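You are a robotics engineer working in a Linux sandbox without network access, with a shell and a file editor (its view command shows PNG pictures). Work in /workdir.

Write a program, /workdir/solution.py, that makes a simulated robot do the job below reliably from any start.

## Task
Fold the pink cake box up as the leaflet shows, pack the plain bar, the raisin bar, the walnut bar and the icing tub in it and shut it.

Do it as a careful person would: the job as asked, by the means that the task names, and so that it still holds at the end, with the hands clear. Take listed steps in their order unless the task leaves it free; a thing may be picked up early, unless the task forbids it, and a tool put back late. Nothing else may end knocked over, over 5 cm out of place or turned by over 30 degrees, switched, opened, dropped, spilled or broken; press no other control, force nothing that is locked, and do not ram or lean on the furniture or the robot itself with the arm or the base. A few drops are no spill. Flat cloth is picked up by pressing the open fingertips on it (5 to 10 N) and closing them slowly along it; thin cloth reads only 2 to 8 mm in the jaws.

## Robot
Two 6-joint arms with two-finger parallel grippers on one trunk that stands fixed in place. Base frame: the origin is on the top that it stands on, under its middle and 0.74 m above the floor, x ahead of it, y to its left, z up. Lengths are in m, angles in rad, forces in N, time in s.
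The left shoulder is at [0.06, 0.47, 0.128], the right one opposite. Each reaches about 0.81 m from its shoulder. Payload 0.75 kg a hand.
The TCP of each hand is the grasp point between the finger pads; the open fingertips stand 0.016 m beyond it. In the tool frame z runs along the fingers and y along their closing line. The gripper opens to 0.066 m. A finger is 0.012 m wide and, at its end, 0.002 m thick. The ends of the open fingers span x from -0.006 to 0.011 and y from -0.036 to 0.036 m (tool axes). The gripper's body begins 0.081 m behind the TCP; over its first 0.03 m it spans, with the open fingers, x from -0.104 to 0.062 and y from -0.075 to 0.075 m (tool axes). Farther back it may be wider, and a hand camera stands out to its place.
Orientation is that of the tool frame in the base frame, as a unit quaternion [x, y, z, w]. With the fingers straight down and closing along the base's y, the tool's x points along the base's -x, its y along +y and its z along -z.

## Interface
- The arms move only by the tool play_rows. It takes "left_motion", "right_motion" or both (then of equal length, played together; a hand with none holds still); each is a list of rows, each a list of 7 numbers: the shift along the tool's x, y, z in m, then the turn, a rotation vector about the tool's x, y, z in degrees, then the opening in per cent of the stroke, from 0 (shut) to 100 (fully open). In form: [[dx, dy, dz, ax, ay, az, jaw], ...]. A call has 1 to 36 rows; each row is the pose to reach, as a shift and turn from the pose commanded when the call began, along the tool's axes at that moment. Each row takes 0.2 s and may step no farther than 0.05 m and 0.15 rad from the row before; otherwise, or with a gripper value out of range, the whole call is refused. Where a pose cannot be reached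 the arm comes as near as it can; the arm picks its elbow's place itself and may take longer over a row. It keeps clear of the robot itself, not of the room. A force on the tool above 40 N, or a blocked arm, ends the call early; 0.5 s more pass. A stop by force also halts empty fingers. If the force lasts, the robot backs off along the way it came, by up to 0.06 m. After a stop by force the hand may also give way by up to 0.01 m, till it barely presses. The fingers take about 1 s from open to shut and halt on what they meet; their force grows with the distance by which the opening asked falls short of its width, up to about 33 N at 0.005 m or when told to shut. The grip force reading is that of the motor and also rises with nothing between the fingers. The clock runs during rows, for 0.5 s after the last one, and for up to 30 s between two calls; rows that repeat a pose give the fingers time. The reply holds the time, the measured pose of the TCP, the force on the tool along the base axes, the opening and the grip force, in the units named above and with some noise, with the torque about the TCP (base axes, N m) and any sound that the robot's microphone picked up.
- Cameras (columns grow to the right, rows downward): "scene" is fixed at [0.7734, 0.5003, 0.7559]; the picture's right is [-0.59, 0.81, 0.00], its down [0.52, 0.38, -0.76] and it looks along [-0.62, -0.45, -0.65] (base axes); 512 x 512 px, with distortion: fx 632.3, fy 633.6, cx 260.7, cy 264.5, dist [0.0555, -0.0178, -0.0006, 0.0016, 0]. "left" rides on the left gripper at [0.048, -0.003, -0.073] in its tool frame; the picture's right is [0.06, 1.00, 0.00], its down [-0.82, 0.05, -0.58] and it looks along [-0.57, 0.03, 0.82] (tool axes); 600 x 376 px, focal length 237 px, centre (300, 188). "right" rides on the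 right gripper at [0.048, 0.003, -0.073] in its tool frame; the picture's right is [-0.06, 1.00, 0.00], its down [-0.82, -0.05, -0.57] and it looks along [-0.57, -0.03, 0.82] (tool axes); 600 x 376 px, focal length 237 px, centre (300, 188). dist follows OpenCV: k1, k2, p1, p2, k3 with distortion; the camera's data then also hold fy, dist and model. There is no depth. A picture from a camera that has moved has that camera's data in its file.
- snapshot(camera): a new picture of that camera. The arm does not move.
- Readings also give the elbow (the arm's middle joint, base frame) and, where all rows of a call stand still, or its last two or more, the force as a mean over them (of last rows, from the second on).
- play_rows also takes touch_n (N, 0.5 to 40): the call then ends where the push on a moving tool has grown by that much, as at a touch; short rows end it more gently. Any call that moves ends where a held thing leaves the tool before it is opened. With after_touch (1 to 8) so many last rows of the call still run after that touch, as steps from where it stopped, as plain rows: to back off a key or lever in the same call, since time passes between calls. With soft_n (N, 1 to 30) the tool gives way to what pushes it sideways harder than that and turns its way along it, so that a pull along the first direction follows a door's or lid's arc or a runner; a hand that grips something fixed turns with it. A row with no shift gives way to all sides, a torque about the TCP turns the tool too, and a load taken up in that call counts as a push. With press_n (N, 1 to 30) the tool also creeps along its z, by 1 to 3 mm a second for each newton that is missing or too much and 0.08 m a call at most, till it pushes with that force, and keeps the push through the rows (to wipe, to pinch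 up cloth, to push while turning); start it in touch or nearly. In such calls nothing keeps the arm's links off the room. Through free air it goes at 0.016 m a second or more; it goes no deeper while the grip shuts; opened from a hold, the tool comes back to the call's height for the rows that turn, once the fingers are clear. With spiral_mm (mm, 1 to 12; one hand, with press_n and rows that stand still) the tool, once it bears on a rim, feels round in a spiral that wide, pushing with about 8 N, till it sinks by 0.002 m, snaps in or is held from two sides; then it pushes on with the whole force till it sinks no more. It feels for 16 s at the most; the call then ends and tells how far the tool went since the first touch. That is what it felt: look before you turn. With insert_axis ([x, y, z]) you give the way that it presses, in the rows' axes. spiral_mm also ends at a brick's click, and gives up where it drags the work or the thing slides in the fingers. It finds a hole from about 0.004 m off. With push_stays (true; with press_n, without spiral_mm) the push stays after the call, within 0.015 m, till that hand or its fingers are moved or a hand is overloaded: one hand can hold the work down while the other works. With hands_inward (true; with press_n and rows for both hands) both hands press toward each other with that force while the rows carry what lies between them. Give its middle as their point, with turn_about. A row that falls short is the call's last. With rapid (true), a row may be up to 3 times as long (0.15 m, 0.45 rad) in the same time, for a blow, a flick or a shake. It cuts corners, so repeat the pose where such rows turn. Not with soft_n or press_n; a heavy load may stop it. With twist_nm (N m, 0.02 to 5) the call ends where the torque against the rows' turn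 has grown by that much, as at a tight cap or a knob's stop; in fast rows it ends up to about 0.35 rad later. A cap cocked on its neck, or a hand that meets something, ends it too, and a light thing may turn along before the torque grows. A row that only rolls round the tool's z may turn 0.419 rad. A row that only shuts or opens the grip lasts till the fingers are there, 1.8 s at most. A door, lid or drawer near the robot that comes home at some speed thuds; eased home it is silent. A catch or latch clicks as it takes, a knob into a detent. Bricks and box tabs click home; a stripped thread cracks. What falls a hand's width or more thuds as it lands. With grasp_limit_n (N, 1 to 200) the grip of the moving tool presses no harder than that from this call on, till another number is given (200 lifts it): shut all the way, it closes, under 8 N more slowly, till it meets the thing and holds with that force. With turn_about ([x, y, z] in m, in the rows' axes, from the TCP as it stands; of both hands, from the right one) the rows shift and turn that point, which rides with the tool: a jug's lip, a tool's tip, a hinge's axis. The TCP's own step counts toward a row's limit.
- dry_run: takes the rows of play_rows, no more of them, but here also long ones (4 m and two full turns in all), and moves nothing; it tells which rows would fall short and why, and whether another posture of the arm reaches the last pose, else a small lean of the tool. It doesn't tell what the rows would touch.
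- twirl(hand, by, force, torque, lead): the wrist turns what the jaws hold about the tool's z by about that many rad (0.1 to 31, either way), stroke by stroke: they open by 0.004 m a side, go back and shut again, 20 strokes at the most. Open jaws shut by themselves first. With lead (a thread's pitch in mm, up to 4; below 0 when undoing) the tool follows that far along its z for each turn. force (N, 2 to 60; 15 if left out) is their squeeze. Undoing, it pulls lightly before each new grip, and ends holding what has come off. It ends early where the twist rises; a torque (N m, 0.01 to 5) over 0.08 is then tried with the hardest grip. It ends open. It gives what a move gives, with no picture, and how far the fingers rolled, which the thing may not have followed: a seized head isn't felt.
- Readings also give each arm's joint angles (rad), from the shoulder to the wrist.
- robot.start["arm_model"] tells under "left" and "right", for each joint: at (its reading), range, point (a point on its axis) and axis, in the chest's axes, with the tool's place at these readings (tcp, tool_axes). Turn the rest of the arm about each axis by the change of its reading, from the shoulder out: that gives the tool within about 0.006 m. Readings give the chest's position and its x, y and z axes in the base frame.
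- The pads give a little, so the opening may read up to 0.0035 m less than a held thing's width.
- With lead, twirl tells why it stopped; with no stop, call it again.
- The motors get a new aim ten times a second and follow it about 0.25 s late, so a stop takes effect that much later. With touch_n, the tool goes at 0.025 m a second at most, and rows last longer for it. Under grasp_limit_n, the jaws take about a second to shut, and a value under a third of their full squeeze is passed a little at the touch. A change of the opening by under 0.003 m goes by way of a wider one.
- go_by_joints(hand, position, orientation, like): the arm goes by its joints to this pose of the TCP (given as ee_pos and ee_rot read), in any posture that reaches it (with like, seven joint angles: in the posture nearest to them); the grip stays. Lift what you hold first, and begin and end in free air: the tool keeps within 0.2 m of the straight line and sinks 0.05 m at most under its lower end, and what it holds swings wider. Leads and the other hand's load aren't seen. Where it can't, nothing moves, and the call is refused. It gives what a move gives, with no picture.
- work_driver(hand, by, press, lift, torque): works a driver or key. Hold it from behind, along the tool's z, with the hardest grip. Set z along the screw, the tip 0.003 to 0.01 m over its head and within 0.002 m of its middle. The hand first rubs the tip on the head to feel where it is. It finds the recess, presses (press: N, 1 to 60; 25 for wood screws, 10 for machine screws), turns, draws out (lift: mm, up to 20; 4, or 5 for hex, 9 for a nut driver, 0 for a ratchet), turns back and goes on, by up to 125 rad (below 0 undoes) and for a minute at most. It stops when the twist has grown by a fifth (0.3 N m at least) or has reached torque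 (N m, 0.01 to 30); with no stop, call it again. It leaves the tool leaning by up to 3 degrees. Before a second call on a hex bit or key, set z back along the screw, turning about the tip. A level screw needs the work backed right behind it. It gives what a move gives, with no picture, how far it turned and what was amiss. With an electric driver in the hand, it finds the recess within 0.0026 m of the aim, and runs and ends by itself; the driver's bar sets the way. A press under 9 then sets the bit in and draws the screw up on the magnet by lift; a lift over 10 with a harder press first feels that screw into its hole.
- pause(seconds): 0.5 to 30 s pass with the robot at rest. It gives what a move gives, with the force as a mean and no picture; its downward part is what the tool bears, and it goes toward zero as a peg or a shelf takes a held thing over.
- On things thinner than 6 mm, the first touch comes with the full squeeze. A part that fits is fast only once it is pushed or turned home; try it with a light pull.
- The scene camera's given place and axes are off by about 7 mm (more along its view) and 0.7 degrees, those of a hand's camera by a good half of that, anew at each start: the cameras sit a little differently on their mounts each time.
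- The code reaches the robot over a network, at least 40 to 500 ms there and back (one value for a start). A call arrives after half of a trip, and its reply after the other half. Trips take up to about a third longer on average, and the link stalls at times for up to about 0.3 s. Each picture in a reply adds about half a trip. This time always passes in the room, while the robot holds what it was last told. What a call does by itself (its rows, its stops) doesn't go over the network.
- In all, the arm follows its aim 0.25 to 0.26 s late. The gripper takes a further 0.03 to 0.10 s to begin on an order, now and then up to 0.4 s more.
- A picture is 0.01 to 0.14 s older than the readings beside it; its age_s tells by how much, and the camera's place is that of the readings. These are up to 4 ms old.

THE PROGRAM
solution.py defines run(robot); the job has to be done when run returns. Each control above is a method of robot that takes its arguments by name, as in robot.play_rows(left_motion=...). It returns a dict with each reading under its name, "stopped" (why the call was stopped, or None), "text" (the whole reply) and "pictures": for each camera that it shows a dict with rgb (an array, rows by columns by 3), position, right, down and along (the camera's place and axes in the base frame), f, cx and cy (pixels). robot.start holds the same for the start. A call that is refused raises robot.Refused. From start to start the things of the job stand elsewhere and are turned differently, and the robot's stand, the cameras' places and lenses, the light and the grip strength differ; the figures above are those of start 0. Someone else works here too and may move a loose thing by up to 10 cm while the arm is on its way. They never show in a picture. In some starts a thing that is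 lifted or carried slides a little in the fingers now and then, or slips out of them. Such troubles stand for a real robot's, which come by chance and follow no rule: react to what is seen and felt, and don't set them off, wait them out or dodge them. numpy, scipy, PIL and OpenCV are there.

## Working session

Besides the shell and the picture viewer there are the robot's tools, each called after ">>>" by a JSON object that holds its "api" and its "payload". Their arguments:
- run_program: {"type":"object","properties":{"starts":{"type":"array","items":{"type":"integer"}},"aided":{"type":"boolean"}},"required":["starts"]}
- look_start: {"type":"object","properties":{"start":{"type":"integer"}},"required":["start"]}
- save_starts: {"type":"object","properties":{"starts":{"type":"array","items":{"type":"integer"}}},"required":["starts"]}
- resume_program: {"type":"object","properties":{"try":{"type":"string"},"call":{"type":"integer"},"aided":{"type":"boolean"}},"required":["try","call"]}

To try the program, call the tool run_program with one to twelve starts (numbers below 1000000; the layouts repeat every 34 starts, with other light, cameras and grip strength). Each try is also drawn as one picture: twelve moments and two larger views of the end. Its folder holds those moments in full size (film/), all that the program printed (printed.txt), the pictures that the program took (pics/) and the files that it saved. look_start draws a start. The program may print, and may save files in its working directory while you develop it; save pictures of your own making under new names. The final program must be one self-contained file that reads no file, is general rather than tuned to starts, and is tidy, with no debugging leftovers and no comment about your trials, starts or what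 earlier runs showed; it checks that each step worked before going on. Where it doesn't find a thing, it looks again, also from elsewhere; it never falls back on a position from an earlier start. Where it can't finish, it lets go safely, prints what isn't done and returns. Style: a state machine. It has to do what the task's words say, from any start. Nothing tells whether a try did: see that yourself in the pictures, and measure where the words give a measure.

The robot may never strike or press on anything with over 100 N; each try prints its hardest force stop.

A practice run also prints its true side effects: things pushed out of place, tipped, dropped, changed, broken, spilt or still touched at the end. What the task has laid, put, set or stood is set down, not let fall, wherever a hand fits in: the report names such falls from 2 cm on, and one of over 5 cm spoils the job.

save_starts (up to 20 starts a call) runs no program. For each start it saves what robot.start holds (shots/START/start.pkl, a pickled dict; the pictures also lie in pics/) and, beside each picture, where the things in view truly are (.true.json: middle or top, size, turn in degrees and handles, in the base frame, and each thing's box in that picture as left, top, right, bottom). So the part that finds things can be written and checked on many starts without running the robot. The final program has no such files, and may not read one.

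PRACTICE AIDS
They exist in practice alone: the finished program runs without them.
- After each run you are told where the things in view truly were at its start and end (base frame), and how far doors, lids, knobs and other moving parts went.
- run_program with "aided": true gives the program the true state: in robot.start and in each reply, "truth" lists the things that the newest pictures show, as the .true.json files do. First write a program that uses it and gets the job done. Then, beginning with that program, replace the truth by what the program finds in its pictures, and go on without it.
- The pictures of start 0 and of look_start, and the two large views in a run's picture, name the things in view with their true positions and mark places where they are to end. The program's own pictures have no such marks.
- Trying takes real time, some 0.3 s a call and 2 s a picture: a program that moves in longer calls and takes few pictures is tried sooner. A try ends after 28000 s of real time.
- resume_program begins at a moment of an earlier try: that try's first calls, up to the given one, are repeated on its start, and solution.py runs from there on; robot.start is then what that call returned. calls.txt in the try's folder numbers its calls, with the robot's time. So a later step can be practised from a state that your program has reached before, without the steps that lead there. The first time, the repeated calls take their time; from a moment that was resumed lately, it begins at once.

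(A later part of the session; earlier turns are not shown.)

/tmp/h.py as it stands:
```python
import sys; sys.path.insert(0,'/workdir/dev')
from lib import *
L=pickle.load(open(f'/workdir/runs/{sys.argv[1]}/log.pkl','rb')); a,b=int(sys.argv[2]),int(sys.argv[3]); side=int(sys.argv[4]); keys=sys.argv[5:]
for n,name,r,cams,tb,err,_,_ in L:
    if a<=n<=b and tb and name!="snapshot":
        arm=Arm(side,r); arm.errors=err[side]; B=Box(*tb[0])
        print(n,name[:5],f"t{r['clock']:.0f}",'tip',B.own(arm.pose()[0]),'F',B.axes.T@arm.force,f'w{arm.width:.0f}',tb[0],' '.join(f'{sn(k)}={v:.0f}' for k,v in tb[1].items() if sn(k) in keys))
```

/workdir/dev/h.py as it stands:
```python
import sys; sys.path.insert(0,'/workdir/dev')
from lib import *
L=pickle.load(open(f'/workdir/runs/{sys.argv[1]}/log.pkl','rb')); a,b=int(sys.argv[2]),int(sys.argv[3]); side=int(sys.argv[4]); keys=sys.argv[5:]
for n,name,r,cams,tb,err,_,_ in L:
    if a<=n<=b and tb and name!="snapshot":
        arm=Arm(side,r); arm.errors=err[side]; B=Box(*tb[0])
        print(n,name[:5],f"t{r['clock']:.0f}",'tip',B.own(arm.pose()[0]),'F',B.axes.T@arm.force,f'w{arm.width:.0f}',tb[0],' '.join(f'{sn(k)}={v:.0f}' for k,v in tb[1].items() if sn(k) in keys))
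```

```bash
cd /workdir; cat dev/dry.py dev/t_dry.py dev/t.py; ls dev runs | head -120; cat dev/model.py | head -80
```

```text
"""kinematic dry runs with clearances"""
from lib import *
from scipy.spatial import cKDTree,ConvexHull
import model
def cloud(arm,q,jaw):
    ax,pl,tip,H=chain(arm.side,q); G={n:P@H.T+tip for n,P in model.gsurf(round(jaw/3)*3).items()}
    u=unit(pl[3]-pl[2]); F=np.column_stack([u,ax[4],np.cross(u,ax[4])]); G['fore']=FORE@F.T+pl[2]
    return G
FORE=model.surf(model.boxp((0,315),(-28,28),(-22,22)),12)
FLAT={n:model.surf(np.vstack([P-UP+s*.9*UP for s in(1,-1)]),3) for n,P in Box(0,0,0).outlines().items()}
def pancloud(box):
    return {sn(n):FLAT[n]@a.T+t for n,(a,t) in box.frames().items()}
class DryRig(Rig):
    held=2
    def __init__(s,job,edge=365):
        st={}
        for n in('left','right'): st.update({n+'_joint angles':[.2,-.45,0,1.75,0,1.7,0],n+'_force':[0,0,0],n+'_width':.066})
        s.arms={k:Arm(k,st) for k in SIDES}; s.job=job; s.edge=edge; s.scene_pose=None; s.reply={'stopped':None}; s.worst={}; s.calls=0; s.panels=True; s.quiet=False
    def note(s,k,v):
        if v<s.worst.get(k,(1e9,))[0]: s.worst[k]=(v,s.calls)
    def play(s,rows,free=True,**o):
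        s.calls+=1; n=max(map(len,rows.values()))
        pc={k:cKDTree(v) for k,v in pancloud(s.job.box).items()} if s.panels else {}
        low={sn(k):P[:,2].max()<3 for k,P in s.job.box.outlines().items()}
        for k in range(n):
            for a,own in rows.items():
                q,jaw=own[min(k,len(own)-1)]; t0,H0=forward(a.side,a.q); t1,H1=forward(a.side,q)
                s.note('step',50-np.linalg.norm(t1-t0)); s.note('dq',60-np.degrees(abs(q-a.q).max()))
                a.q=a.aim=a.told=q; a.jaw=jaw; a.width=jaw or s.held
                m=np.minimum(q-JOINT_RANGE[:,0],JOINT_RANGE[:,1]-q); s.note(f'{a.name[0]}.q{m.argmin()}',np.degrees(m.min())); s.note(a.name[0]+'.sing',abs(np.degrees(q[4])))
            if k%2 and k<n-1: continue
            C={a:cloud(a,a.q,a.jaw) for a in s.arms.values()}; A,B=C.values(); t=cKDTree(np.vstack(list(B.values())))
            for nm,P in A.items(): s.note('hands.'+nm,t.query(P,distance_upper_bound=60)[0].min())
            for a in rows:
                for nm,P in C[a].items():
                    tag=a.name[0]+'.'+nm
                    if nm[0]!='f' or nm=='fore' : s.note(tag+'/table',np.where(P[:,0]>s.edge,np.hypot(P[:,0]-s.edge,np.maximum(P[:,2],0)),P[:,2]).min())
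                    s.note(tag+'/pole',(np.hypot(P[:,0],P[:,1])-np.where(P[:,2]<100,50,20)).min())
                    if nm!='fore':
                        sh=vec(60,470*a.side,128); u=rz(-a.side*a.q[0])@ry(a.q[1])@UP; t_=np.clip((P-sh)@u,0,300)
                        s.note(a.name[0]+'.SELF',min(np.linalg.norm(P-sh-t_[:,None]*u,axis=1).min(),np.hypot(np.hypot(P[:,0]-60,P[:,1]-sh[1]),np.maximum(P[:,2]-128,0)).min())-110)
                    s.note(tag+'/items',np.hypot(np.maximum(150-P[:,1],0),np.maximum(P[:,2]-np.where(P[:,1]>185,31,10),0)).min())
                    if nm[0]!='f' or nm=='fore' or free:
                        for pn,t in pc.items():
                            if (P.min(0)>t.maxes+20).any() or (P.max(0)<t.mins-20).any(): continue
                            if nm[0]=='f' and nm!='fore' and low[pn]: continue
                            s.note(tag+'/'+pn,t.query(P,distance_upper_bound=20)[0].min())
    def settle(s,*a,**k): pass
    def press(s,rows,force): return s.play(rows,False)
    def swing(s,arm,goal,jaw=None): s.play({arm:arm.sweep(goal,jaw)})
    def pin(s,arm,force): pass
    def pause(s,t): pass
    def look(s,arm=None): return None
    def report(s,tag,lim=12):
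        print(tag,' '.join(f'{k}={v[0]:.0f}@{v[1]}' for k,v in s.worst.items() if v[0]<(lim if not k.startswith(('hands','step')) else 25 if k[0]=='h' else 3))); s.worst={}
    def draw(s,name,views=((0,25),(-90,10),(0,90)),sc=1.0):
        b=s.job.box; o=b.at(0,0,0); G=[{n:(P@chain(a.side,a.q)[3].T+chain(a.side,a.q)[2]-o)@b.axes for n,P in model.grip(a.jaw).items()} for a in s.arms.values()]
        A={n:(P-o)@b.axes for n,P in b.outlines().items()}
        im=np.hstack([model.draw(A,G,v,sc=sc,size=400,mid=(-20,0,70)) for v in views])
        if name: cv2.imwrite(f'/workdir/v/{name}.png',im)
        return im
class DrySpy:
    def __init__(s,j): s.j=j; s.n=0
    def tr(s,*a): pass
    def st(s,*a): pass
    def sync(s): pass
    def mark(s,tag=''): s.j.rig.report(tag)
class DryJob(Job):
    qs=False
    def glance(s): pass
    def seek(s,n): Job.seek(s,n); s.note('seek')
    def note(s,tag,A=None,*more):
        if isinstance(A,dict): s.box=s.box.bent(A)
        s.rig.report(tag+' '+' '.join(a.name[0]+str(np.degrees(a.q[3:]).round().astype(int).tolist()) for a in s.arms.values() if s.qs and a.pose()[0][2]<200))
        if tag in s.show: s.ims.append(s.rig.draw(None))
def dry(edge=352,angles=None,place=WORKING_PLACE,show=()):
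    j=DryJob.__new__(DryJob); j.rig=DryRig(j,edge); j.arms=j.rig.arms; j.things={}; j.box=Box(*(place+(edge,0,0)),angles); j.edge=edge; j.show=show; j.ims=[]
    return j
def save(j): cv2.imwrite('/workdir/v/a.png',np.vstack(j.ims))
from dry import *
for edge in (305,352):
    print('EDGE',edge)
    j=dry(edge,None,LIFTING_PLACE)
    def do(f,*a): f(*a); j.note(f.__name__.upper()); j.watch(); j.note('  watch')
    do(j.back_wall,0); do(j.back_wall,2); do(j.drag,WORKING_PLACE+(edge,0,0)); do(j.front_wall,0)
    for s in SIDES: do(j.ears,s,['front','back'],154)
    for s in SIDES: do(j.side_wall,s); j.box=j.box.bent({('outer',s):52,('top',s):22,('inner',s):68}); do(j.side_wall,s)
    do(j.slide_tray,LEFT,PACKING_PLACE)
    if edge>310: break
    for s in SIDES: do(j.wing,s,0)
    do(j.wing,LEFT,0)
    j.things={'plain bar':(vec(284,305,10),-80),'raisin bar':(vec(170,261,10),-121),'walnut bar':(vec(64,300,10),-86),'icing tub':(vec(57,318,10),-90)}
    for n in SLOTS: j.rig.held=45 if 'tub' in n else 39; do(j.pack,n)
    do(j.crease); do(j.shut)
from dry import *
j=dry(330,{'back':88,'lid':-43,'front':90},LIFTING_PLACE)
def do(f,*a): f(*a); j.note(f.__name__.upper()); j.watch(); j.note('  watch')
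do(j.drag,WORKING_PLACE+(330,0,0))
for s in SIDES: do(j.ears,s,['front','back'],154); 
for s in SIDES: do(j.side_wall,s)
dev:
__pycache__
base.py
dry.py
e1.py
e10.py
e11.py
e2.py
e3.py
e4.py
e5.py
e6.py
e7.py
e8.py
e9.py
errfit.py
ex.py
fitcal.py
h.py
kin.py
lib.py
mk.sh
model.py
prof.py
servo.py
servo2.py
show.py
st.py
t.py
t_dry.py
t_edge.py
t_k.py
t_scene.py
t_self.py
t_tips.py
xl.py

runs:
003_start18
004_start18
005_start18
006_start18
007_start18
008_start18
009_start18
010_start18
011_start18
012_start18
013_start18
014_start18
015_start1
015_start2
015_start5
016_start10
016_start18
017_start18
017_start27
018_start18
019_start18
020_start18
021_start18
022_start18
023_start1
023_start12
024_start12
025_start12
026_start12
027_start12
028_start12
029_start12
030_start12
031_start12
032_start12
033_start12
034_start12
035_start12
036_start12
037_start12
038_start12
039_start12
040_start12
041_start12
042_start12
043_start1
043_start29
043_start7
044_start0
044_start10
044_start14
044_start17
044_start2
044_start20
044_start23
044_start26
044_start3
044_start31
044_start5
044_start8
"""offline geometry: blank, grippers, clearances, drawing (mm in the box frame unless said)"""
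from base import *
from kin import *
from scipy.spatial import ConvexHull,cKDTree
def mir(P): return [(x,-y) for x,y in P][::-1]
ear=[(63,93.5),(115.5,93.5),(113.5,125),(100.5,150),(66,150),(63,147)]
bear=[(-x-.5,y) if x>70 else (-x,y) for x,y in ear][::-1]
wing=[(-119.5,88),(-124.5,101),(-137.5,115),(-155,127.5),(-171,136),(-215,136),(-231.5,88)]
PAN={ # name: parent, pivot, axis, outline
 'floor':(None,None,None,[(-61,-96),(61,-96),(61,96),(-61,96)]),
 'fwall':('floor',(61,0),(0,-1),[(61,-93.5),(117,-93.5),(117,93.5),(61,93.5)]),
 'bwall':('floor',(-61,0),(0,1),[(-118,-93.5),(-61,-93.5),(-61,93.5),(-118,93.5)]),
 'lid':('bwall',(-118,0),(0,1),[(-238,-88),(-118,-88),(-118,88),(-238,88)]),
 'tuck':('lid',(-238,0),(0,1),[(-289,-70),(-285,-79.5),(-276,-83.5),(-238,-83.5),(-238,83.5),(-276,83.5),(-285,79.5),(-289,70)])}
for n,s in(('R',1),('L',-1)):
    f=(lambda P:P) if s>0 else mir
    PAN[n+'fear']=('fwall',(0,s*93.5),(s,0),f(ear)); PAN[n+'bear']=('bwall',(0,s*93.5),(s,0),f(bear))
    PAN[n+'wing']=('lid',(0,s*88),(s,0),f(wing))
    PAN[n+'out']=('floor',(0,s*96),(s,0),f([(-61,96),(61,96),(61,153),(-61,153)]))
    PAN[n+'top']=(n+'out',(0,s*153),(s,0),f([(-59,153),(59,153),(59,157.7),(-59,157.7)]))
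    PAN[n+'in']=(n+'top',(0,s*157.7),(s,0),f([(-57.5,157.7),(57.5,157.7),(55.5,213),(-55.5,213)]))
def poses(A):
    T={}
    for n,(par,pv,ax,P) in PAN.items():
        if par is None: T[n]=(np.eye(3),np.array([0,0,1.])); continue
        R0,t0=T[par]; Q=rotv(np.array([*ax,0.])*np.radians(A.get(n,0))); pv=np.array([*pv,0.])
        T[n]=(R0@Q,t0+R0@(pv-Q@pv))
    return T
def panels(A):
    T=poses(A); return {n:np.array([(*p,0.) for p in PAN[n][3]])@T[n][0].T+T[n][1] for n in PAN}
def boxp(x,y,z): return np.array([(a,b,c) for a in x for b in y for c in z],float)
def grip(w):
    """convex parts in the tool frame, origin at the fingertips"""
    P={}
    for n,s in(('f+',1),('f-',-1)):
        pts=[]
        for z,x0,x1,y0,y1 in((0,-4,7,0,1.5),(-20,-9.5,12.5,0.5,10),(-45,-16,19,2,19),(-72,-24,30,3,25),(-97,-18,22,3,24)):
            pts+=[(x,s*(w/2+y),z) for x in(x0,x1) for y in(y0,y1)]
        P[n]=np.array(pts,float)
    P['rail']=boxp((-24,26),(-75,75),(-128,-95))
    P['cam']=boxp((26,62),(-12,12),(-113,-92))
    P['d405']=boxp((-115,-60),(-23,23),(-160,-106))
    P['mount']=boxp((-60,-20),(-15,15),(-150,-110))
    P['motor']=boxp((-32,32),(-30,30),(-235,-128))
    return P
def surf(P,step=4):
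    h=ConvexHull(P); out=[P]
    for t in h.simplices:
        a,b,c=P[t]; n=int(max(np.linalg.norm(b-a),np.linalg.norm(c-a),np.linalg.norm(c-b))/step)+1
        u,v=np.meshgrid(np.arange(n+1)/n,np.arange(n+1)/n); m=u+v<=1
        out.append(a+u[m][:,None]*(b-a)+v[m][:,None]*(c-a))
    Q=np.vstack(out); return Q[np.unique(np.round(Q/(step*.7)),axis=0,return_index=True)[1]] if 0 else np.vstack([P,Q[np.unique(np.round(Q/(step*.7)),axis=0,return_index=True)[1]]])
_S={}
def gsurf(w):
    w=round(w)
    if w not in _S: _S[w]={n:surf(P,3 if n[0]=='f' else 7) for n,P in grip(w).items()}
    return _S[w]
def armparts(h,tip,R,w,c,B,dense=True):
    """tip (mm) and R in the box frame; c (m), B: box pose. -> parts in the box frame, joints"""
    G={n:P@R.T+tip for n,P in (gsurf(w) if dense else grip(w)).items()}
    Rw=B@R; q=ik(h,c+B@tip/1000-Rw[:,2]*.016,Rw)
    if q is not None:
        _,_,e,wr,Rf,_=fk(h,q,True); e=B.T@(e-c)*1000; Rf=B.T@Rf
        P=boxp((0,315),(-28,28),(-22,22)); G['fore']=(surf(P,10) if dense else P)@Rf.T+e
    return G,q
def pansurf(A,names=None):
    out={}
    for n,P in panels(A).items():
        if names and n not in names: continue
        nn=unit(np.cross(P[1]-P[0],P[2]-P[0])); out[n]=surf(np.vstack([P+nn*.8,P-nn*.8]),3)
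    return out
def gaps(G,H,lim=15):
    out={}
    for b,Q in H.items():
        t=cKDTree(Q)
        for a,P in G.items():
            d=t.query(P,distance_upper_bound=lim)[0].min()
            if d<lim: out[a+'/'+b]=round(d)
    return out
def polegap(G,c,B):
```

```bash
cd /workdir; for k in 3 2 17; do echo "--- $k"; grep -E "^==|Trying|STOP|SOUND" runs/044_start$k/out.txt | cut -c1-190; done
```

```text
--- 3
== line the box up for the back wall 1 t=148 [63]  box[286. -93.  22.] 
== line the box up for the back wall 2 t=187 [83]  box[295. -97.  24.] 
== fold the back wall 1 t=279 [117]  box[296. -83.  19.] be+=-29 be-=-19 back=84 lid=-39
== line the box up for the front wall 1 t=319 [135]  box[315. -92.   1.] be+=-29 be-=-19 back=82 lid=-41
== fold the front wall 1 t=386 [163]  box[312. -94.   0.] fe-=-13 be+=-29 fe+=-13 front=89 be-=-19 back=82 lid=-41
== fold the right ears 1 t=460 [202]  box[317. -94.   3.] fe-=89 fe+=-13 front=87 be-=87 back=82 lid=-44
== fold the left ears 1 t=534 [240]  box[323. -99.   2.] fe-=88 be+=87 fe+=88 be-=86 back=83 lid=-46
== line the box up for the side walls 1 t=567 [255]  box[321. -93.   1.] fe-=88 be+=87 fe+=88 be-=86 back=82 lid=-46
== roll the right wall 1 t=632 [291]  box[321. -94.   1.] fe-=89 in-=34 top-=58 be+=86 out-=51 fe+=88 be-=87 back=83 lid=-46
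  STOP[309] stopped in row 1 (right hand): the held thing left the tool; the commanded pose is now the measured one
Trying to roll the right wall: stopped in row 1 (right hand): the held thing left the tool; the commanded pose is now the measured one
== roll the right wall 2 t=683 [318]  box[315. -73.   1.] fe-=89 in-=34 top-=57 be+=86 out-=50 fe+=87 front=88 be-=86 lid=-45
== stand the walls up 1 t=735 [345]  box[316. -78.   6.] fe-=88 in-=34 top-=58 be+=87 out-=45 fe+=87 be-=87 lid=-45
== roll the right wall 3 t=791 [375]  box[317. -79.   6.] fe-=89 in-=56 top-=56 be+=87 out-=51 fe+=87 be-=87 back=84 lid=-45
== roll the right wall 4 t=841 [402]  box[319. -79.   7.] fe-=90 in-=106 top-=73 be+=87 out-=90 fe+=87 be-=90 back=84 lid=-45
== line the box up for the side walls 2 t=867 [416]  box[317. -93.   0.] fe-=90 in-=101 top-=78 be+=87 out-=90 fe+=87 front=88 be-=90 back=84 lid=-45
== roll the left wall 1 t=927 [449]  box[317. -92.   0.] in+=56 fe-=90 top+=55 in-=99 out+=51 top-=80 out-=90 fe+=88 be-=90 back=86 lid=-45
  SOUND[455] heard click, click
== roll the left wall 2 t=981 [479]  box[316. -94.   1.] in+=106 fe-=90 top+=73 in-=91 out+=90 top-=89 out-=90 fe+=90 be-=90 back=86 lid=-45
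== slide the tray to the things 1 t=1011 [493]  box[235.  -1.   0.] in+=101 fe-=90 top+=75 in-=91 out+=89 top-=89 be+=90 out-=90 fe+=90 front=87 back=86 lid=-46
== fold the right wing 1 t=1089 [527]  box[236.  -2.   0.] in+=61 fe-=90 top+=52 in-=91 out+=51 top-=89 be+=87 out-=90 fe+=88 front=87 back=86 wing-=92 lid=-33
Trying to fold the left wing: the right hand does not get to its place
== fold the left wing 1 t=1113 [539]  box[236.  -2.   0.] in+=61 fe-=90 top+=52 in-=91 out+=51 top-=89 out-=90 fe+=88 front=87 be-=90 back=86 wing-=92 lid=-33
== fold the left wing 2 t=1184 [568]  box[236.  -1.   0.] in+=61 fe-=90 top+=52 in-=91 out+=51 top-=89 out-=90 fe+=88 front=87 be-=90 back=86 wing-=92 lid=-32 wing+=92
== pack the plain bar 1 t=1226 [593]  box[235.  -8.  -1.] in+=61 fe-=90 top+=52 in-=91 out+=51 top-=89 be+=87 out-=90 fe+=88 front=87 back=86 wing-=92 lid=-32 wing+=92
== pack the raisin bar 1 t=1270 [620]  box[235.  -8.  -1.] in+=65 fe-=90 top+=52 in-=91 out+=50 top-=89 be+=86 out-=90 fe+=88 front=87 be-=90 back=86 wing-=92 lid=-32 wing+=92
== pack the walnut bar 1 t=1316 [649]  box[236. -10.  -2.] in+=63 fe-=90 top+=52 in-=91 out+=51 top-=89 be+=86 out-=90 fe+=88 front=87 be-=90 back=86 wing-=92 lid=-32 wing+=92
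== pack the icing tub 1 t=1359 [677]  box[236. -10.  -2.] in+=63 fe-=90 top+=54 in-=91 out+=40 top-=89 be+=83 out-=90 fe+=88 front=87 back=86 wing-=92 lid=-32 wing+=92
== crease the tuck 1 t=1427 [705]  box[264. -11.  -7.] in+=73 fe-=90 top+=45 in-=92 out+=45 top-=89 be+=87 out-=90 fe+=88 back=88 wing-=90 lid=5 wing+=74 tuck=57
  SOUND[738] heard thud, thud, thud
== shut the lid 1 t=1499 [742]  box[384. -73.  22.] in+=65 top+=45 out+=45 top-=88 be+=87 back=84 wing-=90 lid=-11 wing+=42 tuck=116
--- 2
== line the box up for the back wall 1 t=136 [59]  box[294. -94.  24.] 
== fold the back wall 1 t=226 [92]  box[296. -79.  16.] be-=-14 back=82 lid=-38 be+=-22
== line the box up for the front wall 1 t=266 [112]  box[320. -89.   3.] be-=-14 back=81 lid=-39 be+=-23
== line the box up for the front wall 2 t=302 [130]  box[322. -92.   1.] be-=-14 back=81 lid=-39 be+=-23
== fold the front wall 1 t=369 [159]  box[320. -94.   0.] fe-=-25 be-=-14 fe+=-25 front=92 back=81 lid=-40 be+=-23
== fold the right ears 1 t=440 [196]  box[316. -97.  -3.] fe-=75 be-=101 fe+=-25 front=89 back=78 lid=-41
== fold the left ears 1 t=514 [235]  box[313. -95.  -1.] fe-=75 be-=101 fe+=88 front=89 back=59 lid=-42 be+=92
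== stand the walls up 1 t=564 [261]  box[312. -96.  -1.] fe-=75 be-=101 fe+=88 front=89 back=59 lid=-42 be+=92
== stand the walls up 2 t=612 [286]  box[312. -95.  -1.] fe-=75 be-=101 fe+=88 front=89 back=56 lid=-42 be+=92
== stand the walls up 3 t=661 [311]  box[313. -94.  -1.] fe-=75 be-=101 fe+=87 front=89 back=55 lid=-43 be+=92
== stand the walls up 4 t=710 [337]  box[313. -94.  -1.] fe-=75 be-=101 fe+=87 front=89 back=53 lid=-42 be+=92
--- 17
== line the box up for the back wall 1 t=150 [64]  box[ 288. -100.   20.] 
== line the box up for the back wall 2 t=186 [83]  box[299. -97.  25.] 
== fold the back wall 1 t=276 [116]  box[ 306. -102.   25.] be-=-20 back=84 wing-=6 be+=-30 lid=-38
== line the box up for the front wall 1 t=317 [137]  box[321. -89.  -1.] be-=-20 back=83 wing-=6 be+=-31 lid=-41
== fold the front wall 1 t=379 [162]  box[319. -92.  -3.] fe-=-15 front=90 be-=-20 back=83 fe+=-15 wing-=7 be+=-30 lid=-41
== fold the right ears 1 t=454 [203]  box[322. -93.  -2.] fe-=89 front=87 be-=86 back=83 fe+=-15 wing-=7 lid=-43
== fold the left ears 1 t=529 [244]  box[323. -96.   0.] fe-=88 front=90 be-=85 back=64 fe+=87 wing-=7 be+=79 lid=-43
== stand the walls up 1 t=576 [268]  box[323. -96.   0.] fe-=88 front=90 be-=85 back=59 fe+=87 wing-=7 be+=79 lid=-43
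== stand the walls up 2 t=626 [294]  box[323. -95.   1.] fe-=88 front=90 be-=85 back=54 fe+=87 wing-=7 be+=77 lid=-42
== stand the walls up 3 t=671 [316]  box[323. -95.   1.] fe-=88 front=90 be-=85 back=46 fe+=87 wing-=7 be+=79 lid=-42
== stand the walls up 4 t=717 [339]  box[325. -99.   6.] fe-=88 front=90 be-=85 back=49 fe+=87 wing-=7 be+=79 lid=-43
```

```bash
cd /workdir; diff /tmp/src_ctx7a/p6_steps.py src/p6_steps.py | head -150
```

```text
19c19
<             return Box(*place).at(-12, 118 * side, 8)
---
>             return Box(*place).at(-6, 118 * side, 8)
22c22
<             return Box(*place).axes @ facing(side, 25 * (self.box.angles["back"] > 20), 62)
---
>             return Box(*place).axes @ facing(side, 30 * (self.box.angles["back"] > 20), 62)
61,62c61,62
<             force = vec(sin(wall), 0, cos(wall)) * ramp(wall, (80, 110, 150), (3.5, 5.5, 8))
<             return self.pushing(RIGHT, spatula(wall, ramp(wall, (80, 130, 156), (0, -48, -74)), 0), force)
---
>             force = (ramp(wall, (80, 110, 150), (3, 4, 1)), 0, ramp(wall, (90, 120, 150, 160), (0, -4, -12, -16)))
>             return self.pushing(RIGHT, spatula(wall, min(82 - wall, 0), 0), force)
87,93c87,96
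<         self.follow(RIGHT, [fold(angle) for angle in np.linspace(80, 152, 8)])
<         deepest = spatula(157 + more, -75 - more, 0)[0][2]
<         for _ in range(3):
<             tip, hand = self.arms[RIGHT].pose(self.arms[RIGHT].aim)
<             self.follow(RIGHT, [(tip + UP * np.clip(deepest - self.arms[RIGHT].pose()[0][2], -4, 4), hand)])
<             self.rig.pause(7)
<         self.note("overbent", {"back": 156, "lid": -75})
---
>         self.follow(RIGHT, [fold(angle) for angle in np.linspace(80, 158, 9)])
>         deepest, arm = spatula(164 + more, -82 - more, 0)[0][2], self.arms[RIGHT]
>         for _ in range(4):
>             self.note("deeper")
>             if arm.pose()[0][2] < deepest + 1 or np.linalg.norm(arm.force) > 29:
>                 break
>             tip, hand = arm.pose(arm.aim)
>             self.follow(RIGHT, [(tip - UP * min(arm.pose()[0][2] - deepest + 1.5, 4), hand), (None,)])
>         self.rig.pause(15)
>         self.note("overbent", {"back": 162, "lid": -80})
95,96c98,99
<                     + [self.station(RIGHT, (-145, 71, 0), (-24, 0, -90), 44, "lid", {"back": 92, "lid": -24})])
<         self.box = self.box.bent({"back": 85, "lid": -28})
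---
>                     + [self.station(RIGHT, (-145, 71, 0), (-24, 0, -90), 44, "lid", {"back": 94, "lid": -26})])
>         self.box = self.box.bent({"back": 88, "lid": -40})
111c114
<         self.track(RIGHT, [push(angle) for angle in [90, 105, 120, 135, 145] + [151 + more] * 3], limit=16)
---
>         self.track(RIGHT, [push(angle) for angle in [90, 105, 120, 135, 145] + [153 + more] * 3], limit=16)
119c122
<     def ears(self, side, names, more):
---
>     def ears(self, side, walls, deepest):
129,131c132,134
<         for name in names:
<             end, heading = (1, 0) if name == "front ear" else (-1, 22)
<             self.enter(side, self.station(side, (end * 112, 136, 24), (heading, 33, 0)), (0, 10, 70))
---
>         for wall in walls:
>             end, heading = (1, 0) if wall == "front" else (-1, 22)
>             self.enter(side, self.station(side, (end * 114, 128, 24), (heading, 33, 0)), (0, 10, 70))
133c136,137
<             self.track(side, [sweep(angle) for angle in (130, 142, 152, 156 + more)])
---
>             lead = self.track(side, [sweep(min(angle, deepest)) for angle in (130, 142, 150, deepest)])
>             self.rig.pause(2)
135,137c139,142
<             self.rig.pause(2 + more)
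<             self.follow(side, [sweep(angle, 64) for angle in (135, 120, 105)] + [sweep(90, 72)], 12)
<             self.box = self.box.bent({(name, side): 88})
---
>             self.track(side, [sweep(138, 59), sweep(130, 56), sweep(130, 55)], lead * 0.5)
>             self.note("squared")
>             self.follow(side, [sweep(120, 62), sweep(105, 66), sweep(90, 72)], 12)
>             self.box = self.box.bent({(wall + " ear", side): 87})
147c152
<             attitude = (ramp(outer, (15, 65), (15, 0)), ramp(outer + fold, (30, 180, 240), (40, 66, 88)), 90)
---
>             attitude = (ramp(outer, (15, 65), (15, 0)), ramp(outer + fold, (30, 180, 240), (40, 66, 86)), 90)
151a157,160
>         def prop(outer):
>             point = (0, 96 + 40 * cos(outer) + 4 * sin(outer), 40 * sin(outer) - 4 * cos(outer))
>             return self.station(side, point, (0, ramp(outer, (40, 88), (26, 50)), 90), STROKE, finger=(0, 1, 0))
> 
153c162
<         self.hold(-side, -8, 24, (10, 64, 90))
---
>         self.hold(-side, -8, 27, (10, 63, 90))
159,160c168,171
<             path = np.linspace(np.minimum(now, SIDE_ROLL[-1]) - (6, 12), SIDE_ROLL[-1], 7)
<             self.enter(side, roll(*path[0]), (0, 30, 50))
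---
>             self.enter(side, prop(min(now[0], 80) - 14), (0, 60, 35))
>             self.track(side, [prop(angle) for angle in np.linspace(min(now[0], 80), 88, 4)])
>             self.note("propped", {("outer", side): 85})
>             path = SIDE_ROLL[-2:]
163d173
<         self.leave(-side, (0, 5, 25), (0, 70, 130))
166c176
<         self.follow(side, [self.station(side, (0, 93, 22), (0, 88, 90), 0)] * 4)
---
>         self.follow(side, [self.station(side, (0, 93, 22), (0, 86, 90), 0)] * 4)
168,169c178,180
<         self.follow(side, [self.station(side, (0, 93, 22), (0, 88, 90), 30)])
<         self.leave(side, (0, 0, 45), (0, 20, 110))
---
>         self.follow(side, [self.station(side, (0, 93, 22), (0, 86, 90), 30)])
>         self.leave(side, (0, 5, 45), (0, 50, 110))
>         self.release(-side)
```

```bash
cd /workdir; python dev/h.py 044_start3 422 476 1 out+ top+ in+ back front | cut -c1-150; grep -E "^==|Trying|STOP|SOUND" runs/043_start*/out.txt | grep -E "back wall|STOP" | cut -c1-170 | head -20
```

```text
422 play_ t883 tip [ 49.6 231.7 -22. ] F [1.2 0.1 0.6] w0 [317. -93.   0.] in+=-0 top+=-0 out+=0 front=88 back=84
423 play_ t884 tip [ 48.8 233.8 -22.8] F [-1.1 -0.3 -1.9] w0 [317. -93.   0.] in+=-0 top+=-0 out+=0 front=88 back=84
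424 play_ t885 tip [ 52.6 231.3 -19.8] F [-0.1  0.2 -1.4] w0 [317. -93.   0.] in+=-0 top+=-0 out+=0 front=88 back=84
425 play_ t890 tip [ 25.8 177.7  75.9] F [ 1.8  0.2 -2.4] w0 [317. -93.   0.] in+=10 top+=12 out+=34 front=88 back=84
426 play_ t891 tip [ 17.2 158.3  89.6] F [ 0.2  0.2 -2.8] w0 [317. -93.   0.] in+=8 top+=11 out+=48 front=88 back=84
427 play_ t893 tip [ 10.4 143.8  94.5] F [ 0.5  0.  -1.8] w8 [317. -93.   0.] in+=7 top+=9 out+=59 front=88 back=84
428 play_ t894 tip [  4.7 131.7  95.8] F [-2.8  3.3  0.7] w26 [317. -93.   0.] in+=6 top+=8 out+=71 front=88 back=84
429 play_ t895 tip [  0.2 119.4  85.4] F [-1.7  3.9 -0.5] w43 [317. -93.   0.] in+=6 top+=8 out+=82 front=88 back=84
430 play_ t896 tip [ -0.9 115.1  79.4] F [-2.6  1.5 -0.6] w60 [317. -93.   0.] in+=5 top+=7 out+=89 front=88 back=84
431 play_ t897 tip [ -0.4 103.7  76.5] F [-2.   4.1  0.6] w60 [317. -93.   0.] in+=12 top+=16 out+=90 front=88 back=84
432 play_ t898 tip [ 0.4 96.  69.2] F [-2.   3.5  1.3] w60 [317. -93.   0.] in+=14 top+=31 out+=90 front=88 back=84
433 play_ t900 tip [ 0.8 89.5 62.9] F [-2.5  3.1  1. ] w58 [317. -93.   0.] in+=13 top+=47 out+=90 front=88 back=84
434 play_ t901 tip [-0.  83.3 54.1] F [-2.4  3.4  1.7] w47 [317. -93.   0.] in+=12 top+=65 out+=90 front=88 back=84
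435 play_ t903 tip [-0.3 79.8 49.7] F [-1.3  4.3  1.5] w46 [317. -93.   0.] in+=12 top+=78 out+=90 front=88 back=84
436 play_ t904 tip [-0.6 80.2 44.6] F [-1.3  3.5  0.9] w44 [317. -93.   0.] in+=12 top+=88 out+=89 front=88 back=84
437 play_ t904 tip [-0.3 81.6 36.7] F [-2.7  3.2  1.6] w38 [317. -93.   0.] in+=25 top+=94 out+=89 front=88 back=85
438 play_ t905 tip [-2.3 82.5 30.9] F [-1.9  3.9  1.6] w31 [317. -93.   0.] in+=32 top+=101 out+=90 front=88 back=86
439 play_ t907 tip [-0.6 87.3 25.7] F [-1.6  3.8  0.4] w24 [317. -93.   0.] in+=49 top+=103 out+=90 front=88 back=86
440 play_ t908 tip [-0.6 87.7 24.9] F [ 1.6 -5.8  8.8] w15 [317. -93.   0.] in+=58 top+=103 out+=90 front=88 back=86
441 play_ t910 tip [-1.2 92.  26.7] F [ 1.8 -1.8 -4.5] w6 [317. -92.   0.] in+=111 top+=69 out+=90 front=88 back=86
442 play_ t911 tip [-0.5 90.7 28.4] F [-0.1 -0.5 -1.6] w30 [317. -92.   0.] in+=99 top+=76 out+=89 front=88 back=86
443 play_ t914 tip [ -1.7 142.  141.2] F [ 3.2 -5.5  0.1] w30 [317. -92.   0.] in+=56 top+=55 out+=89 front=87 back=86
444 play_ t917 tip [ -1.9 142.3 141.8] F [ 2.5 -4.   0. ] w30 [317. -92.   0.] in+=56 top+=55 out+=89 front=87 back=86
445 play_ t922 tip [ 29.4 174.  187.7] F [ 3.8 -3.5  1.7] w66 [317. -92.   0.] in+=56 top+=55 out+=51 front=87 back=86
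448 play_ t927 tip [-16.1 513.9 289.9] F [ 1.9 -0.9  2. ] w66 [317. -92.   0.] in+=56 top+=55 out+=51 front=87 back=86
450 play_ t930 tip [-17.9 514.9 289.2] F [ 1.2 -0.3  2. ] w66 [317. -92.   0.] in+=56 top+=55 out+=51 front=87 back=86
451 play_ t932 tip [-18.  515.  289.4] F [2.5 0.6 2.2] w66 [317. -92.   0.] in+=56 top+=55 out+=51 front=87 back=86
452 play_ t934 tip [-18.3 515.  288.8] F [ 2.1 -0.8  1.8] w66 [317. -92.   0.] in+=56 top+=55 out+=51 front=87 back=86
453 play_ t935 tip [-17.9 514.9 288.8] F [ 2.6 -1.1  1.9] w66 [317. -92.   0.] in+=56 top+=55 out+=51 front=87 back=86
454 play_ t936 tip [-17.9 514.9 288.8] F [ 1.1 -0.3  1.5] w66 [317. -92.   0.] in+=56 top+=55 out+=51 front=87 back=86
455 play_ t939 tip [-18.2 516.5 288.2] F [ 1.3 -0.3  0.7] w66 [317. -94.   0.] in+=56 top+=55 out+=51 front=87 back=86
456 play_ t944 tip [  0.2 179.5  81.4] F [0.2 0.8 1.3] w66 [317. -94.   0.] in+=56 top+=55 out+=51 front=87 back=86
457 play_ t946 tip [  0.8 117.1  53.1] F [-1.7  2.7  0.6] w66 [317. -94.   0.] in+=56 top+=55 out+=51 front=87 back=86
458 play_ t947 tip [  1.7 117.2  52.2] F [0.  1.  1.1] w66 [317. -94.   0.] in+=56 top+=55 out+=51 front=87 back=86
459 play_ t948 tip [ -0.4 118.2  49.3] F [ 0.5 -0.9  1.5] w66 [317. -94.   0.] in+=56 top+=55 out+=51 front=87 back=86
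460 play_ t949 tip [ -2.5 108.1  56.3] F [ 0.6 -0.5 -1.6] w66 [317. -94.   0.] in+=56 top+=55 out+=51 front=87 back=86
461 play_ t950 tip [ 0.2 99.2 60.1] F [-0.3 -0.8 -2.6] w66 [317. -94.   0.] in+=56 top+=55 out+=56 front=87 back=86
462 play_ t951 tip [ 2.5 89.  63.8] F [-1.9  4.  -0.9] w66 [317. -94.   0.] in+=56 top+=55 out+=69 front=87 back=86
463 play_ t952 tip [ 0.1 79.3 60.5] F [-1.6  3.5  0.1] w66 [317. -94.   0.] in+=56 top+=55 out+=78 front=87 back=86
464 play_ t954 tip [-1.2 83.9 55.3] F [-2.   3.7  0. ] w47 [317. -94.   0.] in+=56 top+=55 out+=78 front=87 back=86
465 play_ t955 tip [ 0.7 84.2 50. ] F [-2.6  4.5 -0.9] w46 [317. -94.   0.] in+=56 top+=55 out+=77 front=87 back=86
466 play_ t956 tip [ 0.6 83.9 44.6] F [-2.4  4.5  0.8] w43 [317. -95.   0.] in+=56 top+=56 out+=79 front=87 back=86
467 play_ t958 tip [ 1.4 83.8 38.7] F [-1.1  3.5  1. ] w38 [317. -95.   0.] in+=70 top+=53 out+=82 front=87 back=86
468 play_ t959 tip [-3.2 86.3 29.8] F [-3.2  4.3  0.3] w31 [317. -95.   0.] in+=83 top+=59 out+=87 front=87 back=86
469 play_ t960 tip [-1.8 90.  25.6] F [-3.3  4.  -0.6] w22 [317. -95.   0.] in+=84 top+=75 out+=89 front=87 back=86
470 play_ t961 tip [-1.8 91.5 20.1] F [ 3.1 -7.3  1.9] w16 [317. -95.   0.] in+=88 top+=82 out+=89 front=87 back=86
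471 play_ t963 tip [-0.7 92.9 19.5] F [  4.7 -12.3  -3.5] w6 [316. -94.   1.] in+=107 top+=74 out+=90 front=87 back=86
472 play_ t965 tip [-0.7 92.9 19.5] F [ 1.1 -0.7  0.5] w30 [316. -94.   1.] in+=106 top+=73 out+=90 front=87 back=86
473 play_ t968 tip [  1.4 142.6 129. ] F [ 3.2 -4.7 -0.4] w30 [316. -94.   1.] in+=106 top+=73 out+=90 front=87 back=86
474 play_ t972 tip [  0.4 143.3 129.3] F [ 1.3 -3.1 -0.5] w30 [316. -94.   1.] in+=106 top+=73 out+=90 front=87 back=86
475 play_ t976 tip [ 32.2 176.3 187.7] F [ 3.1 -4.1  0.7] w66 [316. -94.   1.] in+=106 top+=73 out+=90 front=87 back=86
runs/043_start1/out.txt:== line the box up for the back wall 1 t=152 [63]  box[ 294. -100.   20.] 
runs/043_start1/out.txt:== line the box up for the back wall 2 t=197 [84]  box[303. -99.  25.] 
runs/043_start1/out.txt:== fold the back wall 1 t=299 [121]  box[302. -87.  17.] be-=-22 back=83 lid=-40
runs/043_start1/out.txt:  STOP[311] stopped in row 1 (right hand): the force on the tool passed its limit at 42 N (the readings are from after the
runs/043_start29/out.txt:== line the box up for the back wall 1 t=147 [65]  box[ 289. -101.   20.] 
runs/043_start29/out.txt:== line the box up for the back wall 2 t=185 [81]  box[303. -99.  25.] 
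runs/043_start29/out.txt:== fold the back wall 1 t=285 [121]  box[313. -82.  20.] back=81 lid=-40 be-=-18
runs/043_start29/out.txt:== line the box up for the back wall 3 t=329 [141]  box[303. -95.  24.] back=80 lid=-41 be-=-18
runs/043_start29/out.txt:== fold the back wall 2 t=414 [172]  box[303. -96.  25.] back=85 lid=-31 be-=-19
runs/043_start7/out.txt:== line the box up for the back wall 1 t=147 [64]  box[ 286. -105.   16.] 
runs/043_start7/out.txt:== line the box up for the back wall 2 t=188 [83]  box[ 299. -104.   23.] 
runs/043_start7/out.txt:== fold the back wall 1 t=286 [121]  box[303. -96.  20.] back=84 lid=-37 be-=-22
runs/043_start7/out.txt:  STOP[306] stopped in row 1 (right hand): the force on the tool passed its limit at 41 N (the readings are from after the
runs/043_start7/out.txt:  STOP[331] stopped in row 2 (right hand): the force on the tool passed its limit at 41 N (the readings are from after the
runs/043_start7/out.txt:  STOP[361] stopped in row 1 (right hand): the force on the tool passed its limit at 40 N (the readings are from after the
```

```bash
cd /workdir; python dev/h.py 044_start3 278 287 -1 out- top- in-  | cut -c1-130; echo; python dev/h.py 044_start3 358 370 -1 out- top- in- | cut -c1-130; echo;  python dev/h.py 044_start3 388 398 -1 out- top- in- | cut -c1-130; grep -E "roll the" runs/044_start*/out.txt | grep "==" | sed 's/runs.044_//; s/fe[+-]=[0-9-]* //g; s/lid=[0-9-]*//' | cut -c1-170
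```

```text
278 play_ t607 tip [ -1.5 -80.6  44.7] F [-3.1 -1.3  0.7] w43 [321. -93.   2.] in-=18 top-=86 out-=89
279 play_ t608 tip [ -1.4 -81.2  37.6] F [-2.1 -1.4  1. ] w37 [321. -93.   2.] in-=24 top-=96 out-=89
280 play_ t610 tip [ -2.5 -83.5  30.3] F [-1.7 -0.2  1.8] w30 [321. -93.   2.] in-=35 top-=102 out-=90
281 play_ t611 tip [ -1.  -87.9  24.9] F [-2.6 -1.1  0.8] w21 [321. -93.   2.] in-=54 top-=104 out-=90
282 play_ t612 tip [ -1.2 -88.8  23.4] F [ 1.9  2.5 10.7] w16 [321. -93.   2.] in-=60 top-=102 out-=90
283 play_ t614 tip [  0.5 -90.   23.8] F [ 1.6  2.9 -2.5] w14 [320. -93.   1.] in-=67 top-=98 out-=89
284 play_ t616 tip [  0.3 -92.3  24.4] F [0.5 1.3 0.7] w30 [320. -93.   1.] in-=58 top-=99 out-=89
285 play_ t619 tip [   0.9 -142.8  136.2] F [-0.1  1.  -2.6] w30 [320. -93.   1.] in-=34 top-=58 out-=51
286 play_ t622 tip [   0.2 -141.9  137.5] F [ 0.4 -0.1 -1.1] w30 [321. -94.   1.] in-=34 top-=58 out-=51
287 play_ t627 tip [  27.5 -175.6  187.9] F [ 0.2  0.5 -2.1] w66 [321. -94.   1.] in-=34 top-=58 out-=51

358 play_ t760 tip [ -1.4 -87.8  62.4] F [ 0.  -0.7 -2.8] w66 [317. -78.   6.] in-=34 top-=58 out-=72
359 play_ t761 tip [  0.1 -75.9  61.4] F [ 0.6 -1.4 -1.4] w66 [317. -78.   6.] in-=34 top-=58 out-=84
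360 play_ t762 tip [  1.5 -81.   61. ] F [-3.1 -2.4  0.1] w47 [317. -78.   6.] in-=34 top-=57 out-=84
361 play_ t764 tip [ -0.3 -81.9  46.8] F [-2.5 -1.7  0.7] w46 [317. -78.   6.] in-=38 top-=68 out-=81
362 play_ t765 tip [ -0.2 -80.9  43.3] F [-1.5 -2.   0.5] w43 [317. -78.   6.] in-=41 top-=69 out-=84
363 play_ t767 tip [ -1.2 -81.5  36.6] F [-1.6 -1.8 -0.1] w37 [317. -78.   6.] in-=50 top-=73 out-=87
364 play_ t768 tip [ -1.8 -83.5  31.6] F [-2.3 -1.2  0.7] w30 [317. -78.   6.] in-=55 top-=83 out-=88
365 play_ t770 tip [ -1.3 -86.2  27. ] F [-2.7 -1.5  0.5] w22 [317. -78.   6.] in-=60 top-=93 out-=89
366 play_ t771 tip [ -2.2 -89.9  21.3] F [-1.3  0.5  4.6] w16 [316. -78.   6.] in-=70 top-=95 out-=89
367 play_ t773 tip [ -2.7 -94.1  21.6] F [-2.5 -1.1 -7.3] w5 [317. -78.   6.] in-=111 top-=69 out-=90
368 play_ t775 tip [  0.4 -92.5  25. ] F [-0.3  0.4  0. ] w30 [317. -78.   6.] in-=81 top-=75 out-=88
369 play_ t778 tip [  -0.5 -142.   139.4] F [ 0.4  1.  -1.7] w30 [317. -78.   6.] in-=56 top-=56 out-=88
370 play_ t782 tip [  -0.  -140.7  141.3] F [ 0.3 -0.1 -1.4] w30 [317. -79.   6.] in-=56 top-=56 out-=51

388 play_ t815 tip [  0.4 -80.8  48.6] F [-3.1 -1.8  0.3] w47 [317. -80.   6.] in-=55 top-=55 out-=82
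389 play_ t817 tip [  0.3 -80.3  44.7] F [-2.8 -2.2 -0.5] w43 [317. -80.   6.] in-=55 top-=55 out-=84
390 play_ t818 tip [  0.3 -81.   36.3] F [-2.1 -1.8  0.4] w35 [317. -80.   6.] in-=63 top-=63 out-=87
391 play_ t819 tip [  0.7 -83.2  30.7] F [-2.9 -2.1  0.3] w30 [317. -80.   6.] in-=70 top-=69 out-=88
392 play_ t820 tip [ -0.  -86.1  25.6] F [-4.6 -4.6  0.2] w20 [317. -80.   6.] in-=79 top-=78 out-=90
393 play_ t822 tip [ -3.8 -90.9  20. ] F [0.8 0.8 1.8] w15 [318. -79.   7.] in-=87 top-=82 out-=89
394 play_ t824 tip [ -4.6 -93.5  19.4] F [-3.  -1.8 -5.8] w6 [319. -79.   7.] in-=107 top-=73 out-=90
395 play_ t825 tip [ -2.4 -93.8  20.5] F [-1.5 -0.6 -1.1] w30 [319. -79.   7.] in-=106 top-=73 out-=90
396 play_ t828 tip [  -1.9 -144.1  132.3] F [ 1.  -0.  -3.2] w30 [319. -79.   7.] in-=106 top-=73 out-=90
397 play_ t832 tip [  -1.4 -143.8  133.6] F [ 1.3  1.6 -1.4] w30 [319. -79.   7.] in-=106 top-=73 out-=90
398 play_ t836 tip [   3.4 -178.1  186.7] F [ 3.5  0.8 -0.3] w66 [319. -79.   7.] in-=106 top-=73 out-=90
start26/out.txt:== roll the right wall 1 t=865 [403]  box[322. -95.   1.] in-=67 top-=18 out-=51 be-=79 be+=82 back=80  fe+=88
start26/out.txt:== roll the right wall 2 t=919 [433]  box[323. -87.   2.] in-=66 top-=10 out-=51 be-=78 be+=81 back=78  fe+=88
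start26/out.txt:== roll the right wall 3 t=967 [459]  box[323. -85.   2.] in-=68 out-=51 be-=80 be+=81 back=81  fe+=88
start26/out.txt:== roll the right wall 4 t=1017 [487]  box[ 329. -115.    3.] in-=73 out-=44 be-=73 be+=67 back=73  fe+=76
start3/out.txt:== roll the right wall 1 t=632 [291]  box[321. -94.   1.] in-=34 top-=58 be+=86 out-=51 be-=87 back=83 
start3/out.txt:== roll the right wall 2 t=683 [318]  box[315. -73.   1.] in-=34 top-=57 be+=86 out-=50 front=88 be-=86 
start3/out.txt:== roll the right wall 3 t=791 [375]  box[317. -79.   6.] in-=56 top-=56 be+=87 out-=51 be-=87 back=84 
start3/out.txt:== roll the right wall 4 t=841 [402]  box[319. -79.   7.] in-=106 top-=73 be+=87 out-=90 be-=90 back=84 
start3/out.txt:== roll the left wall 1 t=927 [449]  box[317. -92.   0.] in+=56 top+=55 in-=99 out+=51 top-=80 out-=90 be-=90 back=86 
start3/out.txt:== roll the left wall 2 t=981 [479]  box[316. -94.   1.] in+=106 top+=73 in-=91 out+=90 top-=89 out-=90 be-=90 back=86 
start31/out.txt:== roll the right wall 1 t=816 [380]  box[322. -96.  -1.] in-=58 top-=42 out-=51 be-=88 back=84  be+=86
start31/out.txt:== roll the right wall 2 t=866 [408]  box[321. -98.  -1.] in-=60 top-=42 out-=51 be-=88 back=83  be+=86
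start31/out.txt:== roll the right wall 3 t=919 [438]  box[ 321. -101.   -2.] in-=63 top-=42 out-=50 be-=88 back=82  be+=86
start31/out.txt:== roll the right wall 4 t=973 [468]  box[ 321. -102.   -2.] in-=64 top-=42 out-=51 be-=88 back=83  be+=85
start5/out.txt:== roll the right wall 1 t=760 [301]  box[319. -86.  -2.] be-=92 back=82 front=90  be+=78 fe+=88
start5/out.txt:== roll the right wall 2 t=800 [317]  box[319. -83.  -2.] be-=92 back=81 front=90  be+=78 fe+=88
start5/out.txt:== roll the right wall 3 t=969 [395]  box[319. -93.   1.] in-=38 top-=58 out-=51 be-=88 back=84  be+=86 fe+=88
start5/out.txt:== roll the right wall 4 t=1030 [424]  box[315. -69.   1.] in-=38 top-=57 out-=49 be-=88 back=81  be+=80 fe+=88
start8/out.txt:== roll the right wall 1 t=843 [425]  box[273. -92.   1.] front=91 be+=85 back=84 out-=51 in-=35 top-=57 be-=84 wing-=8 
start8/out.txt:== roll the right wall 2 t=894 [456]  box[274. -94.   1.] front=91 be+=85 back=85 out-=89 in-=99 top-=76 be-=90 wing-=8 
start8/out.txt:== roll the left wall 1 t=948 [488]  box[ 275. -105.    0.] front=91 be+=82 back=85 out-=51 in-=56 top-=56 be-=84 wing-=8 
start8/out.txt:== roll the right wall 3 t=998 [517]  box[ 276. -108.    0.] front=91 be+=82 back=84 out-=51 in-=59 top-=53 be-=84 wing-=8 
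start8/out.txt:== roll the right wall 4 t=1048 [547]  box[ 276. -108.    0.] front=91 be+=82 back=85 out-=90 in-=106 top-=73 be-=90 wing-=8 
start8/out.txt:== roll the left wall 2 t=1123 [591]  box[ 274. -101.   -1.] top+=8 front=89 be+=85 back=84 out-=90 in-=104 top-=73 be-=90 wing-=8 
start8/out.txt:== roll the left wall 3 t=1176 [621]  box[ 273. -101.    0.] out+=50 top+=56 in+=33 front=89 out-=90 in-=104 top-=73 be-=90 wing-=8 
start8/out.txt:== roll the left wall 4 t=1221 [647]  box[ 272. -102.    0.] out+=50 top+=57 in+=37 front=89 out-=90 in-=102 top-=74 be-=90 wing-=8 
```

```bash
cd /workdir; for k in 31 26 8 5 0 10 14 20 23; do echo "--- $k"; grep -E "^==" runs/044_start$k/out.txt | grep -E "fold the|stand|roll the right wall 1" | sed 's/== //; s/t=[0-9]* //; s/lid=[0-9-]*//' | cut -c1-150 | head -8; done
```

```text
--- 31
fold the back wall 1 [99]  box[296. -96.  23.] 
fold the back wall 2 [123]  box[292. -91.  22.] 
fold the back wall 3 [161]  box[294. -89.  26.] 
fold the back wall 4 [194]  box[308. -76.  19.] be-=-18 back=82  be+=-29
fold the front wall 1 [239]  box[319. -94.  -1.] fe-=-24 front=92 be-=-18 back=82  fe+=-24 be+=-29
fold the right ears 1 [277]  box[315. -97.  -6.] fe-=71 front=87 be-=101 back=80  fe+=-24 be+=-21
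fold the left ears 1 [332]  box[320. -96.  -2.] fe-=71 be-=100 back=84  fe+=89 be+=86
roll the right wall 1 [380]  box[322. -96.  -1.] fe-=88 in-=58 top-=42 out-=51 be-=88 back=84  fe+=89 be+=86
--- 26
fold the back wall 1 [95]  box[303. -89.  18.] be-=-19 be+=-28 back=82 
fold the front wall 1 [140]  box[312. -99.  -2.] fe-=-31 be-=-19 be+=-28 front=94 back=82  fe+=-31
fold the right ears 1 [171]  box[303. -93. -11.] fe-=-4 be-=-15 be+=-25 front=94 back=81  fe+=-30
fold the right ears 2 [231]  box[317. -90. -11.] fe-=69 be-=73 be+=-25 front=89 back=82  fe+=-30
fold the left ears 1 [283]  box[ 314. -104.   11.] fe-=72 be-=72 be+=72 back=81  fe+=88
stand the walls up 1 [307]  box[ 314. -103.   11.] fe-=72 be-=72 be+=80 back=81  fe+=88
stand the walls up 2 [332]  box[ 316. -107.   15.] fe-=72 be-=72 be+=80 back=83  fe+=88
stand the walls up 3 [371]  box[322. -94.   1.] fe-=72 be-=73 be+=82 back=82  fe+=88
--- 8
fold the back wall 1 [111]  box[250. -86.  22.] be+=-31 back=84 be-=-22 wing-=7 
fold the front wall 1 [158]  box[271. -94.  -1.] fe+=-37 front=95 be+=-31 back=83 fe-=-37 be-=-22 wing-=7 
fold the right ears 1 [201]  box[262. -95.  -9.] fe+=-37 front=96 be+=-31 back=83 fe-=-7 be-=-22 wing-=7 
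fold the right ears 2 [259]  box[254. -97. -11.] fe+=-37 front=88 be+=-30 back=83 fe-=-4 be-=-22 wing-=7 
fold the right ears 3 [335]  box[272. -92.   2.] fe+=-37 front=91 back=82 fe-=89 be-=84 wing-=9 
fold the left ears 1 [373]  box[273. -93.   4.] fe+=87 front=91 be+=85 fe-=88 be-=84 wing-=9 
roll the right wall 1 [425]  box[273. -92.   1.] fe+=86 front=91 be+=85 back=84 fe-=89 out-=51 in-=35 top-=57 be-=84 wing-=8 
--- 5
fold the back wall 1 [91]  box[311. -74.  12.] be-=6 back=72 
fold the back wall 2 [134]  box[299. -96.  24.] be-=-19 back=83  be+=-29
fold the front wall 1 [180]  box[311. -96.  -3.] fe-=-19 be-=-19 back=83 front=91  be+=-30 fe+=-19
fold the right ears 1 [223]  box[314. -96.  -3.] fe-=87 be-=93 back=84 front=89  fe+=-19
fold the left ears 1 [262]  box[316. -98.  -3.] fe-=87 be-=92 back=84  be+=86 fe+=88
roll the right wall 1 [301]  box[319. -86.  -2.] fe-=87 be-=92 back=82 front=90  be+=78 fe+=88
stand the walls up 1 [342]  box[321. -84.  -3.] fe-=87 be-=92 back=84  be+=86 fe+=88
stand the walls up 2 [436]  box[309. -73.   0.] in-=41 top-=58 fe-=88 out-=51 be-=93 back=84 front=89  fe+=88
--- 0
fold the back wall 1 [89]  box[331. -52.  51.] tilt1 z1 be-=-16 wing-=3 back=68  be+=-16
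--- 10
fold the back wall 1 [112]  box[251. -90.  23.] be-=-18 back=84 be+=-29  wing-=7
fold the front wall 1 [154]  box[271. -93.  -1.] fe-=-39 be-=-18 front=96 back=82 fe+=-39 be+=-29  wing-=7
fold the right ears 1 [195]  box[267. -94.  -5.] fe-=-9 be-=99 front=96 back=82 fe+=-38  wing-=7
fold the right ears 2 [220]  box[248. -95. -17.] fe-=4 be-=99 front=96 back=82 fe+=-38 be+=-29  wing-=7
fold the right ears 3 [260]  box[265. -96.  -5.] fe-=90 be-=99 front=92 back=82 fe+=-38 be+=-26  wing-=7
fold the left ears 1 [320]  box[270. -93.   1.] fe-=90 be-=94 front=91 back=65 fe+=87 be+=88  wing-=7
stand the walls up 1 [348]  box[270. -93.   2.] fe-=90 be-=94 front=91 back=60 fe+=87 be+=88  wing-=7
stand the walls up 2 [370]  box[272. -95.   4.] fe-=90 be-=94 front=91 back=64 fe+=87 be+=88  wing-=7
--- 14
fold the back wall 1 [91]  box[339. -53.  42.] tilt1 z1 be+=-15 be-=-14 back=69 wing-=6 
--- 20
fold the back wall 1 [90]  box[329. -52.  53.] tilt1 z1 back=69 be+=-19 be-=-18 
--- 23
fold the back wall 1 [92]  box[610. 134. -41.] tilt166 z-713 
```

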